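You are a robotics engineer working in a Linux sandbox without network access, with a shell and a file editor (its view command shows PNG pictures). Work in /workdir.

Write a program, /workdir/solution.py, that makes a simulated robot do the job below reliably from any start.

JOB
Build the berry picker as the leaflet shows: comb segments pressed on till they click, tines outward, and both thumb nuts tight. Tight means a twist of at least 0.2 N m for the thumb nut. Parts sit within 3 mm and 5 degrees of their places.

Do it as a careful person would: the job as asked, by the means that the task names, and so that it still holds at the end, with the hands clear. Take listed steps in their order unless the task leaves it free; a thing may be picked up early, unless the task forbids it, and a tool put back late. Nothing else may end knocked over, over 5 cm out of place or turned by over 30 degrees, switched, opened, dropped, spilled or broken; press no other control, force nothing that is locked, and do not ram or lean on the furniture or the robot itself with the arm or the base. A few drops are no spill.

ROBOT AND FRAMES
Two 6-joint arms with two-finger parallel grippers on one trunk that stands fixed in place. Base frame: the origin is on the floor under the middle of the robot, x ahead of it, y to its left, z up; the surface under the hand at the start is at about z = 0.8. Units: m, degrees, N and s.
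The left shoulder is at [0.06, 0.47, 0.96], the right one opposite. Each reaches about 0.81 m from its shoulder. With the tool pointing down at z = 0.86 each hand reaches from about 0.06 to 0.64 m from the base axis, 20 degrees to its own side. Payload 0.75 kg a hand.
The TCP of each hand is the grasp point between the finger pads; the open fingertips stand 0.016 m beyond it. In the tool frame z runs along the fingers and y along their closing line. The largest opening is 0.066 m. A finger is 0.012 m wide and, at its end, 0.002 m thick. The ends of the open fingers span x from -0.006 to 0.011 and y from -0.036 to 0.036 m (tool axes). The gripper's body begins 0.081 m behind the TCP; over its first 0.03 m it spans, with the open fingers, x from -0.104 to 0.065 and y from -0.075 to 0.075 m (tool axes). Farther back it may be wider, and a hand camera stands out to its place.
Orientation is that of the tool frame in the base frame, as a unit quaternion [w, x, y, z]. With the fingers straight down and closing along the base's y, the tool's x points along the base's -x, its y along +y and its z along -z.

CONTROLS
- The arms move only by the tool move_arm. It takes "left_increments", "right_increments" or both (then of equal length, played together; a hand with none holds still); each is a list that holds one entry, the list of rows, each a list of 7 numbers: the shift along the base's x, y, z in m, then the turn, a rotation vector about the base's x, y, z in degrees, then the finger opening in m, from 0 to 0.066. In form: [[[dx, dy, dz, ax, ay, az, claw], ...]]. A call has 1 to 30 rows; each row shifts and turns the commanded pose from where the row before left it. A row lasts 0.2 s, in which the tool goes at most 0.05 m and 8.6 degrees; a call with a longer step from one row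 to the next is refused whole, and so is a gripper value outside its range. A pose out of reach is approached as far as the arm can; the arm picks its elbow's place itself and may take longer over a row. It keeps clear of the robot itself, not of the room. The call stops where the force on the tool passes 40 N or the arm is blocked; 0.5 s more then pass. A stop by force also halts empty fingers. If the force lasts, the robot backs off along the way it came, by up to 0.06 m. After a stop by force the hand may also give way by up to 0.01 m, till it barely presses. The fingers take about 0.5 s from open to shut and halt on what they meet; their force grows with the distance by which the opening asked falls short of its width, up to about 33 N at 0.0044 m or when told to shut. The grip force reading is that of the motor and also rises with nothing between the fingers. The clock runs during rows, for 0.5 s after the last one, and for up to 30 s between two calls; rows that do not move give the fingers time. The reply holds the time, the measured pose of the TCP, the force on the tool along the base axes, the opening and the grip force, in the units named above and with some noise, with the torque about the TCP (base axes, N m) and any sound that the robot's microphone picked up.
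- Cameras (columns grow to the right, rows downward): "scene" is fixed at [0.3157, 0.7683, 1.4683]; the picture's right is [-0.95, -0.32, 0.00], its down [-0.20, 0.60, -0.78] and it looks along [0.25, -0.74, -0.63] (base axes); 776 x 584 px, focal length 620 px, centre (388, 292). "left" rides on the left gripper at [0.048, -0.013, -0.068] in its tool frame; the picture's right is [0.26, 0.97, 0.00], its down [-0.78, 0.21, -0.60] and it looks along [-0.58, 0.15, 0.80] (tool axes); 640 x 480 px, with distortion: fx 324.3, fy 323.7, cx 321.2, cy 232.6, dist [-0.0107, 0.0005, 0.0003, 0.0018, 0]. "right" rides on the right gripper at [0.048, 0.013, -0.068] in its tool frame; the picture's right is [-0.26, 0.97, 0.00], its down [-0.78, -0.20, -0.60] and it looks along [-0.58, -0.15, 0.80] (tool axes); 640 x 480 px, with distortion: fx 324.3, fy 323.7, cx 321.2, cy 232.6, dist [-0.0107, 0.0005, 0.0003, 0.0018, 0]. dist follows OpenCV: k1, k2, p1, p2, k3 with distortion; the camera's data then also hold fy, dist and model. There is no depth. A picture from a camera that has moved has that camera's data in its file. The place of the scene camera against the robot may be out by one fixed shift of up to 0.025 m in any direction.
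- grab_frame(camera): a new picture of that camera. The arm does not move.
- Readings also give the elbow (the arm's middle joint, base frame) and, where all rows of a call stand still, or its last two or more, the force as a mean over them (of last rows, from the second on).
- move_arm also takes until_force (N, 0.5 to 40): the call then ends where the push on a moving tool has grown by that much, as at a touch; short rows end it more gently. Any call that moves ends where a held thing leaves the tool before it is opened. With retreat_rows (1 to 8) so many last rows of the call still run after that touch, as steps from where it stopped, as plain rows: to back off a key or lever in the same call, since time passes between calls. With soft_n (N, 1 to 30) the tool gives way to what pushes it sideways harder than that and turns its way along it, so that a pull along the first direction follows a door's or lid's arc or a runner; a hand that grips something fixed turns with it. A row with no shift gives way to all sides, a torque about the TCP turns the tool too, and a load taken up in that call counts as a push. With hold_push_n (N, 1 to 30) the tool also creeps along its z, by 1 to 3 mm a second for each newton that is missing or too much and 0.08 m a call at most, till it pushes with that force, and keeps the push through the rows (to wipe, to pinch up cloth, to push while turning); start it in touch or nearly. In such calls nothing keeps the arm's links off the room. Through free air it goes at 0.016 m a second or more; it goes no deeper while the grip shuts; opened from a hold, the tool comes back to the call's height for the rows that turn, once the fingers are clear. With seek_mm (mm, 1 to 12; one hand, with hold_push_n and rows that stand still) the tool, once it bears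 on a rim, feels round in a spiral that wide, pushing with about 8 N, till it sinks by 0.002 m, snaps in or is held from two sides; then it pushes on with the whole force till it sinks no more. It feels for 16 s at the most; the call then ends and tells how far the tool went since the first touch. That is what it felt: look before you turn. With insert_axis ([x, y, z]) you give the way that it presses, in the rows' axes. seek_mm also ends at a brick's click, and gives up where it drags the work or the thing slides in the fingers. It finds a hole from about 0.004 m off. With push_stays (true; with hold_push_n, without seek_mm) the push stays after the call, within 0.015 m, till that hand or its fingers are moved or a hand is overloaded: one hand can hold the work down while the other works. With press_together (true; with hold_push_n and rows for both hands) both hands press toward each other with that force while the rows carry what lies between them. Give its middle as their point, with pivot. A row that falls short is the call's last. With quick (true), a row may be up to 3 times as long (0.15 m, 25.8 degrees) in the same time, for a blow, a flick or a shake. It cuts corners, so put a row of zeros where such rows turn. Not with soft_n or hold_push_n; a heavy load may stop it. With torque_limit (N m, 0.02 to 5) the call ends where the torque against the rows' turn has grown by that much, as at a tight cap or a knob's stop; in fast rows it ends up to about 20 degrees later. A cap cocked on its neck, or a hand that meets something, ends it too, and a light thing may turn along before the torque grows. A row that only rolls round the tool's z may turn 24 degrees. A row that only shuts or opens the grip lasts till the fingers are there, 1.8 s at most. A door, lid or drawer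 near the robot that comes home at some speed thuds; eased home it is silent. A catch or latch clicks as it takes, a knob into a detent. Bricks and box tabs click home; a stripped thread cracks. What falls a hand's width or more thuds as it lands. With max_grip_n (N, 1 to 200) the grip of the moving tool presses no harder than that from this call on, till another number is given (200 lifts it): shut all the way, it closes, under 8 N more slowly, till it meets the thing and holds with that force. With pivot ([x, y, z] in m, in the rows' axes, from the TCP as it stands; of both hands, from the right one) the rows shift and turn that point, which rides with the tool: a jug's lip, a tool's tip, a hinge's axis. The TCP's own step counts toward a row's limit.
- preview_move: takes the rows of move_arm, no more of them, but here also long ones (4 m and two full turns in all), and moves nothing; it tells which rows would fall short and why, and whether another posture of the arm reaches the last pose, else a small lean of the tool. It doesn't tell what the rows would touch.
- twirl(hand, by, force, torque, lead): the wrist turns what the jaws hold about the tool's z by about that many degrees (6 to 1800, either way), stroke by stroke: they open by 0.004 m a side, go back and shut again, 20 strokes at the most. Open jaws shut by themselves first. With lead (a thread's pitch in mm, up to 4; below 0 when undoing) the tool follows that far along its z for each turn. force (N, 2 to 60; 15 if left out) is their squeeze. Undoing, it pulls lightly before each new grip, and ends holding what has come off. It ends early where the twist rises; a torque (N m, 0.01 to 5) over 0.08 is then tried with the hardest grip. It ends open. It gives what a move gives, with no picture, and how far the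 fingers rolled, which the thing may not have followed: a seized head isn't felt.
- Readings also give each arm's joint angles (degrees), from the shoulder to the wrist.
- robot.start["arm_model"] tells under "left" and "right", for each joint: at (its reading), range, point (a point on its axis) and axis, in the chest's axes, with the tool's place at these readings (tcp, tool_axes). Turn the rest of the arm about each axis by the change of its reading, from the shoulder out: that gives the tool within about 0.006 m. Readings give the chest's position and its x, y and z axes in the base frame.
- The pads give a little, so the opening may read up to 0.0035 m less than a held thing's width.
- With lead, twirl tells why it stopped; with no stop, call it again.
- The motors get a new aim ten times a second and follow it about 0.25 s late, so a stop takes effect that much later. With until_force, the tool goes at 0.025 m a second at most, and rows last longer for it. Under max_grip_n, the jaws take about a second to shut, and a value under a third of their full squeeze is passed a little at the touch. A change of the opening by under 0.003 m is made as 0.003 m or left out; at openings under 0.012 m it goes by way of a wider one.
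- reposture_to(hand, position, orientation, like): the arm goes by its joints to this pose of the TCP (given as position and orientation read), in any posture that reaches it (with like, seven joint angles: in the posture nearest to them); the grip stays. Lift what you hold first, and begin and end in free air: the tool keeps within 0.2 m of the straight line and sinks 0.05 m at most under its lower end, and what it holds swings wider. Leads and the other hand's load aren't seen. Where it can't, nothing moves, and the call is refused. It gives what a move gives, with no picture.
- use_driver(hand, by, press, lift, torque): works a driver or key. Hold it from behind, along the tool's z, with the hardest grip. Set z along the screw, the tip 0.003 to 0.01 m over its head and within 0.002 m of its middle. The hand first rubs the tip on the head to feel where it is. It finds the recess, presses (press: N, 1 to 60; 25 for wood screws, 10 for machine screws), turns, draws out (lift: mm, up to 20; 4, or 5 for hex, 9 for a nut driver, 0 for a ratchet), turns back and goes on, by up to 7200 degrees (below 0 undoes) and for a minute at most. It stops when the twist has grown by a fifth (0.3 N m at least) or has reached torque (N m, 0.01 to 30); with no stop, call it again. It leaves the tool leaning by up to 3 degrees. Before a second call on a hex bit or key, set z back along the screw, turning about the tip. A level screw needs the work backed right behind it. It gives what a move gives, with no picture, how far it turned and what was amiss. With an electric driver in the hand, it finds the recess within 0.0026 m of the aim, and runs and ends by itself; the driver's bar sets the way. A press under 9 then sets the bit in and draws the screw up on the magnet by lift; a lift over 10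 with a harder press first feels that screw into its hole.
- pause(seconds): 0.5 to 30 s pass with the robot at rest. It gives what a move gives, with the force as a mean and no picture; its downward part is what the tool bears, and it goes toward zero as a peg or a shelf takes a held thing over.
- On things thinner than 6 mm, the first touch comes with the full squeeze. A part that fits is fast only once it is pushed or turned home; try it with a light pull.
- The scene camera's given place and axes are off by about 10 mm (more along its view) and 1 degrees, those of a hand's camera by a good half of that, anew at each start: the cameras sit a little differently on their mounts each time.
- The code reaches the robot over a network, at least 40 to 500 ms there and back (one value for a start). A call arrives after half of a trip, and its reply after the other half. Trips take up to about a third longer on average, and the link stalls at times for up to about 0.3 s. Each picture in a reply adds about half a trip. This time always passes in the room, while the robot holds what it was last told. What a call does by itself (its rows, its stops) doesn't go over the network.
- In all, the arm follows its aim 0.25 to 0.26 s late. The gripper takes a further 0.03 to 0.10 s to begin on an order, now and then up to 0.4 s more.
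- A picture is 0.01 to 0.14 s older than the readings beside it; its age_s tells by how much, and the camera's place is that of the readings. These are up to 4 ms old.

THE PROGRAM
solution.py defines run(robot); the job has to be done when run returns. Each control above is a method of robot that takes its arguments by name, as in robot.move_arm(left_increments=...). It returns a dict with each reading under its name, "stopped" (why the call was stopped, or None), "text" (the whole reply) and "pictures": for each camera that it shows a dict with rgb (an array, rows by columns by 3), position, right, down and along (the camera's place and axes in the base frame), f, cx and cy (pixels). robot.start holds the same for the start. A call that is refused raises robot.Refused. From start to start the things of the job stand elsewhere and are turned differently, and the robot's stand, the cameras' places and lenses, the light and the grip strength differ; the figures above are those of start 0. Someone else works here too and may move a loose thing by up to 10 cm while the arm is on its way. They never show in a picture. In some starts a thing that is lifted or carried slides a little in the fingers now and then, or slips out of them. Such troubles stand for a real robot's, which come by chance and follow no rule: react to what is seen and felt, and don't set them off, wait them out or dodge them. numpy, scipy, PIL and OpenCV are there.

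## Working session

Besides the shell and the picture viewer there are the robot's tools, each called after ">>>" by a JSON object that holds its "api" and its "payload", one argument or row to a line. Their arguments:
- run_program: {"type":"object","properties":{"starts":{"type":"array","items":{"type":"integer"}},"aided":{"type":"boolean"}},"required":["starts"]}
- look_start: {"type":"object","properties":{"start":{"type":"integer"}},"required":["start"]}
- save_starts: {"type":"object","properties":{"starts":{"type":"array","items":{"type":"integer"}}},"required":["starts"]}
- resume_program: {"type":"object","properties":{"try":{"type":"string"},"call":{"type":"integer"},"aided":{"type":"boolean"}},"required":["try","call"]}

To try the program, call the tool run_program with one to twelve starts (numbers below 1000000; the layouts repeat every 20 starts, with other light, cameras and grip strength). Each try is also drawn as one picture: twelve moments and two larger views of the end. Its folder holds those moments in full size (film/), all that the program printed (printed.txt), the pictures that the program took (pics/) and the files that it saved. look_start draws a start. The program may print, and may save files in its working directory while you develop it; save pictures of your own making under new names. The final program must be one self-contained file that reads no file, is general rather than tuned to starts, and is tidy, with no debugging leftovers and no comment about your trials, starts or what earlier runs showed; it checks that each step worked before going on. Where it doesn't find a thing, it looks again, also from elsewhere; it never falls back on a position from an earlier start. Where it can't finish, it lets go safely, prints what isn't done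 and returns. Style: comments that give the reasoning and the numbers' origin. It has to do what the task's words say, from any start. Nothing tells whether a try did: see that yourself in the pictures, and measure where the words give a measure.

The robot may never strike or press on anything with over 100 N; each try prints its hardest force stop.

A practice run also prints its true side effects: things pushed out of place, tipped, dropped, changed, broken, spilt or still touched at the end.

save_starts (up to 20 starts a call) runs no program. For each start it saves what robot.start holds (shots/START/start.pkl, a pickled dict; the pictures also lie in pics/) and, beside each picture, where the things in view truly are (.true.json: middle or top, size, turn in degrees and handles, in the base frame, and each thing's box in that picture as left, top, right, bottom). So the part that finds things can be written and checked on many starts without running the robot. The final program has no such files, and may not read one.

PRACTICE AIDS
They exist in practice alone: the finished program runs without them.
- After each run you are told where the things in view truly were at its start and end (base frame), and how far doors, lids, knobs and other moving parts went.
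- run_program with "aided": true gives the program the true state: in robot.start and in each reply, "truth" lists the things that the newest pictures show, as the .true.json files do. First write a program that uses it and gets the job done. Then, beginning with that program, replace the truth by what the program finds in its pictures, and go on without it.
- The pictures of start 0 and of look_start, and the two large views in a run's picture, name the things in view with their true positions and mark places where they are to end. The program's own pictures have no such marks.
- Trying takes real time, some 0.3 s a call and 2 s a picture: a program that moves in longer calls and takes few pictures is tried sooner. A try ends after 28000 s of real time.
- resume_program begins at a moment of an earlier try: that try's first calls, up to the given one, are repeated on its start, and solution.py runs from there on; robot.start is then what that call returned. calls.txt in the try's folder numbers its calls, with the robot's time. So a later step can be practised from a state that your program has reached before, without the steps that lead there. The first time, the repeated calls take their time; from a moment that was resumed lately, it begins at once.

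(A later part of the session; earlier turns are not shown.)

```bash
cd /workdir && ls && wc -l src/* w/*.py && cat w/mk.sh
```

```text
pics
runs
shots
solution.py
src
start0
w
    91 src/a_geom.py
   141 src/b_shape.py
   201 src/c_pic.py
   150 src/c_zparts.py
   297 src/d_arm.py
   275 src/e_plan.py
    97 src/f_find.py
   192 src/g_bench.py
   226 src/h_act.py
    32 w/ba.py
    54 w/base.py
    94 w/dev.py
    22 w/eng.py
    26 w/kin.py
    19 w/lay.py
    59 w/models0.py
     9 w/mont.py
    16 w/pnp.py
    25 w/pv.py
    62 w/r1.py
    59 w/r2.py
    12 w/r3.py
    28 w/r4.py
     4 w/r5.py
     9 w/r6.py
    27 w/r7.py
    16 w/r8.py
    17 w/sv.py
    19 w/t1.py
    29 w/t10.py
    43 w/t11.py
    14 w/t12.py
    20 w/t13.py
    14 w/t14.py
     8 w/t15.py
    16 w/t16.py
    14 w/t17.py
    33 w/t18.py
    14 w/t19.py
    17 w/t2.py
    21 w/t20.py
    12 w/t21.py
    24 w/t22.py
    12 w/t23.py
    26 w/t24.py
    11 w/t25.py
    13 w/t26.py
     6 w/t27.py
    12 w/t28.py
    34 w/t29.py
    28 w/t3.py
    18 w/t30.py
    33 w/t31.py
    11 w/t32.py
     8 w/t33.py
     9 w/t4.py
    12 w/t5.py
    19 w/t6.py
    18 w/t7.py
    23 w/t8.py
    24 w/t9.py
    32 w/x1.py
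    20 w/x2.py
  2927 total
#!/bin/bash
# usage: mk.sh extra.py...  -> solution.py
cd /workdir; cat src/[a-x]_*.py "$@" > solution.py; python -c "import ast;ast.parse(open('solution.py').read())"
```

```bash
cd /workdir && cat src/a_geom.py src/b_shape.py src/c_pic.py
```

```text
import functools
import itertools

import cv2
import numpy as np
from scipy.optimize import linprog
from scipy.spatial import ConvexHull
from scipy.spatial.transform import Rotation

# ---------------------------------------------------------------------------
# Poses are 4 x 4 matrices; lengths in m and angles in rad unless a name or
# a factor (MM, DEG) says otherwise.
# ---------------------------------------------------------------------------
MM = 1e-3
DEG = np.pi / 180
X, Y, Z = np.eye(3)


def rot(vector):
    return cv2.Rodrigues(np.asarray(vector, float))[0]


def rotvec(matrix):
    return Rotation.from_matrix(matrix[:3, :3]).as_rotvec()


def pose(at=(0, 0, 0), turn=None):
    T = np.eye(4)
    T[:3, 3] = at
    if turn is not None:
        T[:3, :3] = turn
    return T


def flat(x, y, z, yaw=0.0):
    return pose((x, y, z), rot(Z * yaw))


def inv(T):
    return pose(-T[:3, :3].T @ T[:3, 3], T[:3, :3].T)


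def apply(T, points):
    return np.asarray(points) @ T[:3, :3].T + T[:3, 3]


def shifted(T, by):
    moved = T.copy()
    moved[..., :3, 3] += by
    return moved


def nudge(T, step):
    """T shifted by step[:3] and turned by step[3:], both in its own axes."""
    return T @ pose(step[:3], rot(step[3:]))


def between(A, B):
    """The step with which nudge takes A to B."""
    D = inv(A) @ B
    return np.r_[D[:3, 3], rotvec(D)]


def adjoint(T):
    """Turns a small step in T's own axes into the same step in T's parent frame."""
    A = np.zeros((6, 6))
    A[:3, :3] = A[3:, 3:] = T[:3, :3]
    A[:3, 3:] = np.cross(T[:3, 3], T[:3, :3].T).T
    return A


def yaw_of(T):
    return np.arctan2(T[1, 0] - T[0, 1], T[0, 0] + T[1, 1])


def tilt_of(T):
    return np.arccos(np.clip(T[2, 2], -1, 1))


def wrap(angle):
    return (angle + np.pi) % (2 * np.pi) - np.pi


def unit(v):
    return v / np.maximum(np.linalg.norm(v, axis=-1, keepdims=True), 1e-12)


def spread(shift_mm, turn_deg):
    """Covariance of a pose from the standard deviations of its six numbers."""
    return np.diag(np.r_[np.ones(3) * shift_mm * MM, np.ones(3) * turn_deg * DEG] ** 2)


# ---------------------------------------------------------------------------
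# Models of the parts: points along their edges, and convex solids that hide
# edges from a camera and that the hand has to keep clear of.
# ---------------------------------------------------------------------------
WOOD, RED, YELLOW, BLACK, METAL, HOLE, BOARD, TINE = range(8)
# How much an edge counts in a fit. Bright metal mirrors its ground, which shifts its outline.
TRUST = np.array([1, 1, 1, 1, 0.7, 1, 1, 0.06])


class Shape:
    """Built in mm, kept in m."""

    def __init__(self):
        self.rows, self.solids, self.corners = [], [], []

    def edge(self, a, b, n1, n2, stuff, pitch=3.0, radius=0.0, count=None):
        """An edge between faces with normals n1 and n2, or (radius) a round bar's flank."""
        a, b = np.array(a, float), np.array(b, float)
        count = count or max(2, int(round(np.linalg.norm(b - a) / pitch)))
        for s in (np.arange(count) + 0.7) / (count + 0.4):
            self.rows.append([*(a + s * (b - a)) * MM, *unit(b - a), *n1, *n2, radius * MM, stuff])

    def ring(self, centre, axis, radius, stuff, count=12):
        """A rim: of a cylinder's end that faces along axis, or of a hole."""
        u = unit(np.cross(axis, X if abs(axis[0]) < 0.9 else Y))
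        for angle in (np.arange(count) + 0.5) * 2 * np.pi / count:
            out = rot(np.array(axis) * angle) @ u
            self.rows.append([*(centre + radius * out) * MM, *np.cross(axis, out), *axis,
                              *(axis if stuff == HOLE else out), 0, stuff])
            if stuff == HOLE:
                self.rows[-1][9:12] = out

    def solid(self, outline, axis, low, high):
        """A convex prism; outline runs anticlockwise round the axis (0, 1 or 2)."""
        u, v, w = np.roll(np.eye(3), -axis - 1, axis=0)
        ring = np.array(outline, float) @ [u, v]
        normals = unit(np.cross(np.roll(ring, -1, axis=0) - ring, w))
        self.solids.append((np.vstack([normals, w, -w]),
                            np.r_[(normals * ring).sum(1), high, -low] * MM))
        self.corners.append(np.vstack([ring + low * w, ring + high * w]) * MM)

    def prism(self, outline, axis, low, high, stuff, pieces=None, pitch=3.0):
        """A prism with its edges; pieces splits an outline that is not convex."""
        u, v, w = np.roll(np.eye(3), -axis - 1, axis=0)
        ring = np.array(outline, float) @ [u, v]
        normals = unit(np.cross(np.roll(ring, -1, axis=0) - ring, w))
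        for i, (a, b) in enumerate(zip(ring, np.roll(ring, -1, axis=0))):
            self.edge(a + low * w, b + low * w, normals[i], -w, stuff, pitch)
            self.edge(a + high * w, b + high * w, normals[i], w, stuff, pitch)
            if np.cross(normals[i - 1], normals[i]) @ w > 0:
                self.edge(a + low * w, a + high * w, normals[i - 1], normals[i], stuff, pitch)
        for piece in pieces or [outline]:
            self.solid(piece, axis, low, high)

    def box(self, xs, ys, zs, stuff, pitch=3.0):
        outline = [(xs[0], ys[0]), (xs[1], ys[0]), (xs[1], ys[1]), (xs[0], ys[1])]
        self.prism(outline, 2, *zs, stuff, pitch=pitch)

    def bar(self, centre, axis, low, high, radius, stuff, pitch=3.0, cone=0.0):
        """A round bar along an axis; its last stretch of length cone tapers."""
        u, v, w = np.roll(np.eye(3), -axis - 1, axis=0)
        c = centre[0] * u + centre[1] * v
        for side in (-1, 1):
            self.edge(c + low * w, c + (high - cone) * w, w, w, stuff, pitch, side * radius)
        angles = np.arange(8) * np.pi / 4
        self.solid(np.c_[np.cos(angles), np.sin(angles)] * radius + centre, axis, low, high)

    def lump(self, corners, stuff, pitch=3.0):
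        """The convex body round some corners."""
        corners = np.array(corners, float)
        hull = ConvexHull(corners)
        normals = hull.equations[:, :3]
        for i, k in itertools.product(range(len(normals)), range(3)):
            j = hull.neighbors[i, k]
            if i < j and normals[i] @ normals[j] < 0.95:
                self.edge(*corners[np.delete(hull.simplices[i], k)], normals[i], normals[j], stuff, pitch)
        self.solids.append((normals, -hull.equations[:, 3] * MM))
        self.corners.append(corners * MM)

    def add(self, other, T):
        rows = np.array(other.rows)
        turned = (rows[:, :12].reshape(-1, 4, 3) @ T[:3, :3].T).reshape(-1, 12)
        turned[:, :3] += T[:3, 3]
        self.rows += np.c_[turned, rows[:, 12:]].tolist()
        self.solids += [(n @ T[:3, :3].T, b + n @ T[:3, :3].T @ T[:3, 3]) for n, b in other.solids]
        self.corners += [apply(T, c) for c in other.corners]

    def done(self):
        rows = np.array(self.rows)
        self.points, self.tangents = rows[:, 0:3], rows[:, 3:6]
        self.n1, self.n2, self.radius = rows[:, 6:9], rows[:, 9:12], rows[:, 12]
        self.stuff = rows[:, 13].astype(int)
        # All solids get the same number of faces, so that they are tested in one go.
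        most = max(len(b) for _, b in self.solids)
        self.faces = np.array([np.resize(n, (most, 3)) for n, _ in self.solids])
        self.offsets = np.array([np.resize(b, most) for _, b in self.solids])
        self.hull = np.vstack(self.corners)
        self.probes = np.vstack([self.hull, (self.points + np.cross(self.tangents, (0.6, 0.64, 0.48))
                                             * self.radius[:, None])[::2]])
        self.low, self.high = self.hull.min(0), self.hull.max(0)
        self.middle, self.span = (self.low + self.high) / 2, np.linalg.norm(self.high - self.low) / 2
        return self

    def outline(self, eye):
        """Edge points as seen from eye: place, way out of the part, and whether
        the point is on the outline (else on a crease) and faces the eye at all."""
        view = unit(eye - self.points)
        across = unit(np.cross(self.tangents, view))
        points = self.points + across * self.radius[:, None]
        f1, f2 = (self.n1 * view).sum(1), (self.n2 * view).sum(1)
        is_round, is_hole = self.radius != 0, self.stuff == HOLE
        out = np.where(is_round[:, None], across * np.sign(self.radius)[:, None], self.n1 + self.n2)
        out[is_hole] = self.n2[is_hole]
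        rim = is_round | is_hole | (np.minimum(f1, f2) < 0)
        seen = np.where(is_hole, f1 > 0.3, is_round | (np.maximum(f1, f2) > 0.03))
        return points, across * np.sign((across * out).sum(1))[:, None], rim, seen

    def hides(self, points, eye, slack=0.3 * MM):
        """Which of the lines from points to eye pass through the part."""
        start = np.einsum('sfk,nk->nsf', self.faces, points) - self.offsets + slack
        end = self.faces @ eye - self.offsets + slack
        with np.errstate(divide='ignore', invalid='ignore'):
            cross = start / (start - end)
        enter = np.where(start > 0, np.where(end < 0, cross, 2.0), 0.0).max(2)
        leave = np.where((start <= 0) & (end > 0), cross, 1.0).min(2)
        return (enter < leave).any(1)

    def distance(self, points, far):
        """About how far the nearest of the points lies outside the part, up to far."""
        points = points[((points > self.low - far) & (points < self.high + far)).all(1)]
        return (self.faces @ points.T - self.offsets[..., None]).max(1).min(initial=far)


def clearance(a, A, b, B, far=20 * MM):
    """About how far shape a at pose A is from shape b at pose B, up to far."""
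    D = inv(A) @ B
    if np.linalg.norm(apply(D, b.middle) - a.middle) > a.span + b.span + far:
        return far
    return min(a.distance(apply(D, b.probes), far), b.distance(apply(inv(D), a.probes), far))


# ---------------------------------------------------------------------------
# Pictures, and fitting a model's edges to them.
# ---------------------------------------------------------------------------
class Picture:
    def __init__(self, data):
        self.rgb = np.asarray(data['rgb']).astype(np.float32)
        self.smooth = cv2.GaussianBlur(self.rgb, (0, 0), 0.6)
        self.f = np.array([data['f'], data.get('fy', data['f'])])
        self.centre = np.array([data['cx'], data['cy']])
        self.dist = np.array(data.get('dist', np.zeros(5)), float)
        u, _, vt = np.linalg.svd(np.c_[data['right'], data['down'], data['along']])
        self.told = pose(data['position'], u @ vt)
        self.free = np.ones(self.rgb.shape[:2], bool)

    def project(self, points):
        """Pixels of points that are given in the camera's axes."""
        xy = points[..., :2] / np.maximum(points[..., 2:], 5 * MM)
        x, y = np.moveaxis(np.clip(xy, -2, 2), -1, 0)
        k1, k2, p1, p2, k3 = self.dist
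        r2 = x * x + y * y
        k = 1 + r2 * (k1 + r2 * (k2 + r2 * k3))
        return np.stack([x * k + 2 * p1 * x * y + p2 * (r2 + 2 * x * x),
                         y * k + 2 * p2 * x * y + p1 * (r2 + 2 * y * y)], -1) * self.f + self.centre

    def rays(self, pixels):
        matrix = np.array([[self.f[0], 0, self.centre[0]], [0, self.f[1], self.centre[1]], [0, 0, 1]])
        xy = cv2.undistortPoints(np.array(pixels, float).reshape(-1, 1, 2), matrix, self.dist)[:, 0]
        return np.c_[xy, np.ones(len(xy))]

    def shows(self, pixels, border=3):
        height, width = self.free.shape
        u, v = np.moveaxis(np.round(pixels).astype(int), -1, 0)
        inside = (u >= border) & (u < width - border) & (v >= border) & (v < height - border)
        return inside & self.free[v.clip(0, height - 1), u.clip(0, width - 1)]

    def sample(self, pixels):
        pixels = pixels.astype(np.float32)
        return cv2.remap(self.smooth, pixels[..., 0], pixels[..., 1], cv2.INTER_CUBIC,
                         borderMode=cv2.BORDER_REPLICATE)


def hues(rgb):
    """log(R/G) and log(G/B), which a shadow leaves alone; the 12 calms the noise in the dark."""
    logs = np.log(np.maximum(rgb, 0) + 12)
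    return logs[..., 0] - logs[..., 1], logs[..., 1] - logs[..., 2], logs.mean(-1)


def soft(value, low, high):
    return np.clip((value - low) / (high - low), 0, 1)


def likeness(stuff, inner, outer):
    """How well (0.1 to 1) the colours on the two sides of an outline suit the part's stuff."""
    (u1, v1, l1), (u0, v0, l0) = hues(inner), hues(outer)
    glare = soft(l1 - l0, 0.1, 0.3) * soft(inner.min(-1), 140, 190)
    suits = np.choose(stuff, [
        soft(u1 - u0 + 0.3 * (v1 - v0), -0.02, 0.1) * soft(u1, 0.6, 0.4),    # wood
        soft(u1 - u0, 0.03, 0.25) * soft(u1, 0.15, 0.35),                    # red
        np.maximum(soft(v1 - v0, 0.03, 0.2) * soft(v1, 0.15, 0.35), glare),  # yellow, brass
        soft(inner.max(-1), 200, 150) * (0.5 + 0.5 * soft(l0 - l1, -0.1, 0.1)),    # black
        np.ones_like(u1),                                                    # metal mirrors anything
        soft(l0 - l1, 0.0, 0.2),                                             # hole
        soft(u0 - u1, 0.0, 0.08),                                            # green board
        np.ones_like(u1)])                                                   # tine
    return 0.1 + 0.9 * suits


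def visible_edges(picture, shape, T, others=()):
    """The model's edge points that the picture can show, for the model at T in the camera's axes.
    others are (shape, pose in the camera's axes) of things that may stand in the way."""
    eye = inv(T)[:3, 3]
    points, out, rim, seen = shape.outline(eye)
    in_camera = apply(T, points)
    pixels = picture.project(in_camera)
    keep = np.flatnonzero(seen & picture.shows(pixels) & (in_camera[:, 2] > 15 * MM))
    keep = keep[~shape.hides(points[keep], eye)]
    for other, U in others:
        back = inv(U)
        keep = keep[~other.hides(apply(back, in_camera[keep]), back[:3, 3], slack=-0.5 * MM)]
    along = picture.project(apply(T, points[keep] + shape.tangents[keep] * 0.2 * MM)) - pixels[keep]
    normal = unit(along)[:, ::-1] * (1, -1)
    outward = picture.project(apply(T, points[keep] + out[keep] * 0.2 * MM)) - pixels[keep]
    normal *= np.where((normal * outward).sum(1) < 0, -1, 1)[:, None]
    return keep, points[keep], pixels[keep], normal, rim[keep]


def edge_profiles(picture, pixels, normal, stuff, rim, reach):
    """Along each point's normal, at whole pixels from -reach to reach: how much there is an
    edge (0 to 1, only at the steepest places), and where exactly it lies."""
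    steps = np.arange(-reach - 3, reach + 4)
    line = pixels[:, None] + normal[:, None] * steps[:, None]
    aside = normal[:, None, ::-1] * (1.2, -1.2)
    before, here, after = (picture.sample(line + k * aside) for k in (-1, 0, 1))
    colour = (before + here + after) / 3
    slope = np.linalg.norm(colour[:, 2:] - colour[:, :-2], axis=2) / 2
    left, middle, right = slope[:, 1:-3], slope[:, 2:-2], slope[:, 3:-1]
    peak = (middle > left) & (middle >= right) & picture.shows(line[:, 3:-3], 2)
    where = steps[3:-3] + np.clip(0.5 * (left - right) / np.minimum(left - 2 * middle + right, -1e-6), -0.5, 0.5)
    # An edge that crosses the model's edge at an angle is not that edge.
    skew = np.linalg.norm(after - before, axis=2)[:, 3:-3] / 2.4
    contrast = middle / (2.0 + 0.03 * colour[:, 3:-3].mean(2))
    worth = peak * contrast ** 2 / (1 + contrast ** 2) * soft(skew / (middle + 1), 0.7, 0.3)
    suits = likeness(stuff[:, None], colour[:, 1:-5], colour[:, 5:-1])
    return worth * np.where(rim[:, None], suits, 0.7), where


def pixel_slopes(picture, T, points, normal):
    """How far each edge point moves along its normal for a small step of T."""
    p = apply(T, points)
    n = normal * picture.f
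    g = np.c_[n, -(n * p[:, :2]).sum(1) / p[:, 2]] / p[:, 2:] @ T[:3, :3]
    return np.c_[g, np.cross(points, g)]


class Fit:
    """A model's pose in the camera's axes (T), what the picture alone tells about it (info,
    with pull, the gradient at T), the covariance with the guess counted in, the share of the
    edge points that were met (score) and how many there are."""

    def __init__(self, T, info, pull, covariance, score, count):
        self.T, self.info, self.pull, self.covariance = T, info, pull, covariance
        self.score, self.count = score, count


# Edges are found to about 0.4 px, but neighbours err alike; so each counts as 1.2 px.
EDGE_NOISE = 1.2


def refine(picture, shape, T, guess, covariance, others=(), widths=(3.0, 1.8, 1.1, 0.8)):
    """Draws the model from T onto the nearest edges, ever more narrowly."""
    prior = np.linalg.inv(covariance)
    for width in widths:
        keep, points, pixels, normal, rim = visible_edges(picture, shape, T, others)
        if len(keep) < 8:
            return Fit(guess, np.zeros((6, 6)), np.zeros(6), covariance, 0.0, len(keep))
        worth, where = edge_profiles(picture, pixels, normal, shape.stuff[keep], rim, int(2.5 * width) + 1)
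        J = pixel_slopes(picture, T, points, normal)
        gone, step = between(guess, T), np.zeros(6)
        for _ in range(5):
            miss = where - (J @ step)[:, None]
            share = worth * np.exp(-0.5 * (miss / width) ** 2)
            met = share.max(1)
            share *= TRUST[shape.stuff[keep], None] / (share.sum(1, keepdims=True) + 0.15)
            info = (J.T * share.sum(1)) @ J / EDGE_NOISE ** 2
            pull = J.T @ (share * miss).sum(1) / EDGE_NOISE ** 2
            change = np.linalg.solve(info + prior, pull - prior @ (gone + step))
            step += change
        T = nudge(T, step)
    score = np.average(met, weights=np.sqrt(TRUST[shape.stuff[keep]]))
    return Fit(T, info, pull - info @ change, np.linalg.inv(info + prior), score, len(keep))


def fit(picture, shape, guess, covariance, others=(), tries=3):
    """The best pose near a guess. Many poses that the guess allows are scored against the edge
    profiles, the best ones are bred on, and the winners are refined."""
    keep, points, pixels, normal, rim = visible_edges(picture, shape, guess, others)
    if len(keep) < 8:
        return Fit(guess, np.zeros((6, 6)), np.zeros(6), covariance, 0.0, len(keep))
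    rng = np.random.default_rng(len(keep))
    some = rng.permutation(len(keep))[:260]
    root = np.linalg.cholesky(covariance)
    J = pixel_slopes(picture, guess, points[some], normal[some]) @ root
    reach = int(np.clip(2.8 * np.percentile(np.linalg.norm(J, axis=1), 85), 5, 70))
    worth, _ = edge_profiles(picture, pixels[some], normal[some], shape.stuff[keep[some]], rim[some], reach)
    # In these axes the guess is a unit ball, and gain tells the pixels moved for a unit step.
    _, gain, axes = np.linalg.svd(J / np.sqrt(len(some)), full_matrices=False)
    J, root = J @ axes.T, root @ axes.T
    offsets = np.arange(-reach, reach + 1)
    rows = np.arange(len(some))
    crowd = rng.normal(size=(2500, 6)) * np.where(gain > 2, 1.2, 0.3)
    for width in (4.0, 3.0, 2.2, 1.6, 1.2):
        bell = np.exp(-0.5 * (np.arange(-10, 11) / width) ** 2)
        padded = np.pad(worth, ((0, 0), (10, 10)))
        near = np.max([padded[:, i:i + len(offsets)] * b for i, b in enumerate(bell) if b > 0.05], axis=0)
        near[:, [0, -1]] = 0
        cells = np.clip(np.rint(crowd @ J.T).astype(int) + reach, 0, 2 * reach)
        scores = near[rows, cells].mean(1) - 0.004 * (crowd ** 2).sum(1)
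        best = distinct(crowd[np.argsort(-scores)[:300]], gain, 1.5 * width, 10)
        jitter = rng.normal(size=(len(best), 90, 6)) * np.minimum(0.5 * width / gain, 0.5)
        jitter[:, 0] = 0
        crowd = (best[:, None] + jitter).reshape(-1, 6)
    fits = [refine(picture, shape, nudge(guess, root @ c), guess, covariance, others)
            for c in distinct(best, gain, 3.0, tries)]
    for f in fits:      # a pose must not gain by hiding the edges that don't suit it
        f.score *= min(f.count / len(keep), 1)
    return max(fits, key=lambda f: f.score - 0.004 * surprise(between(guess, f.T), covariance))


def distinct(crowd, gain, pixels, most):
    """The first few of the crowd that lie that many pixels from each other."""
    kept = []
    while len(crowd) and len(kept) < most:
        kept.append(crowd[0])
        crowd = crowd[np.linalg.norm((crowd - crowd[0]) * gain, axis=1) > pixels]
    return np.array(kept)


def surprise(step, covariance):
    return step @ np.linalg.solve(covariance, step)
```

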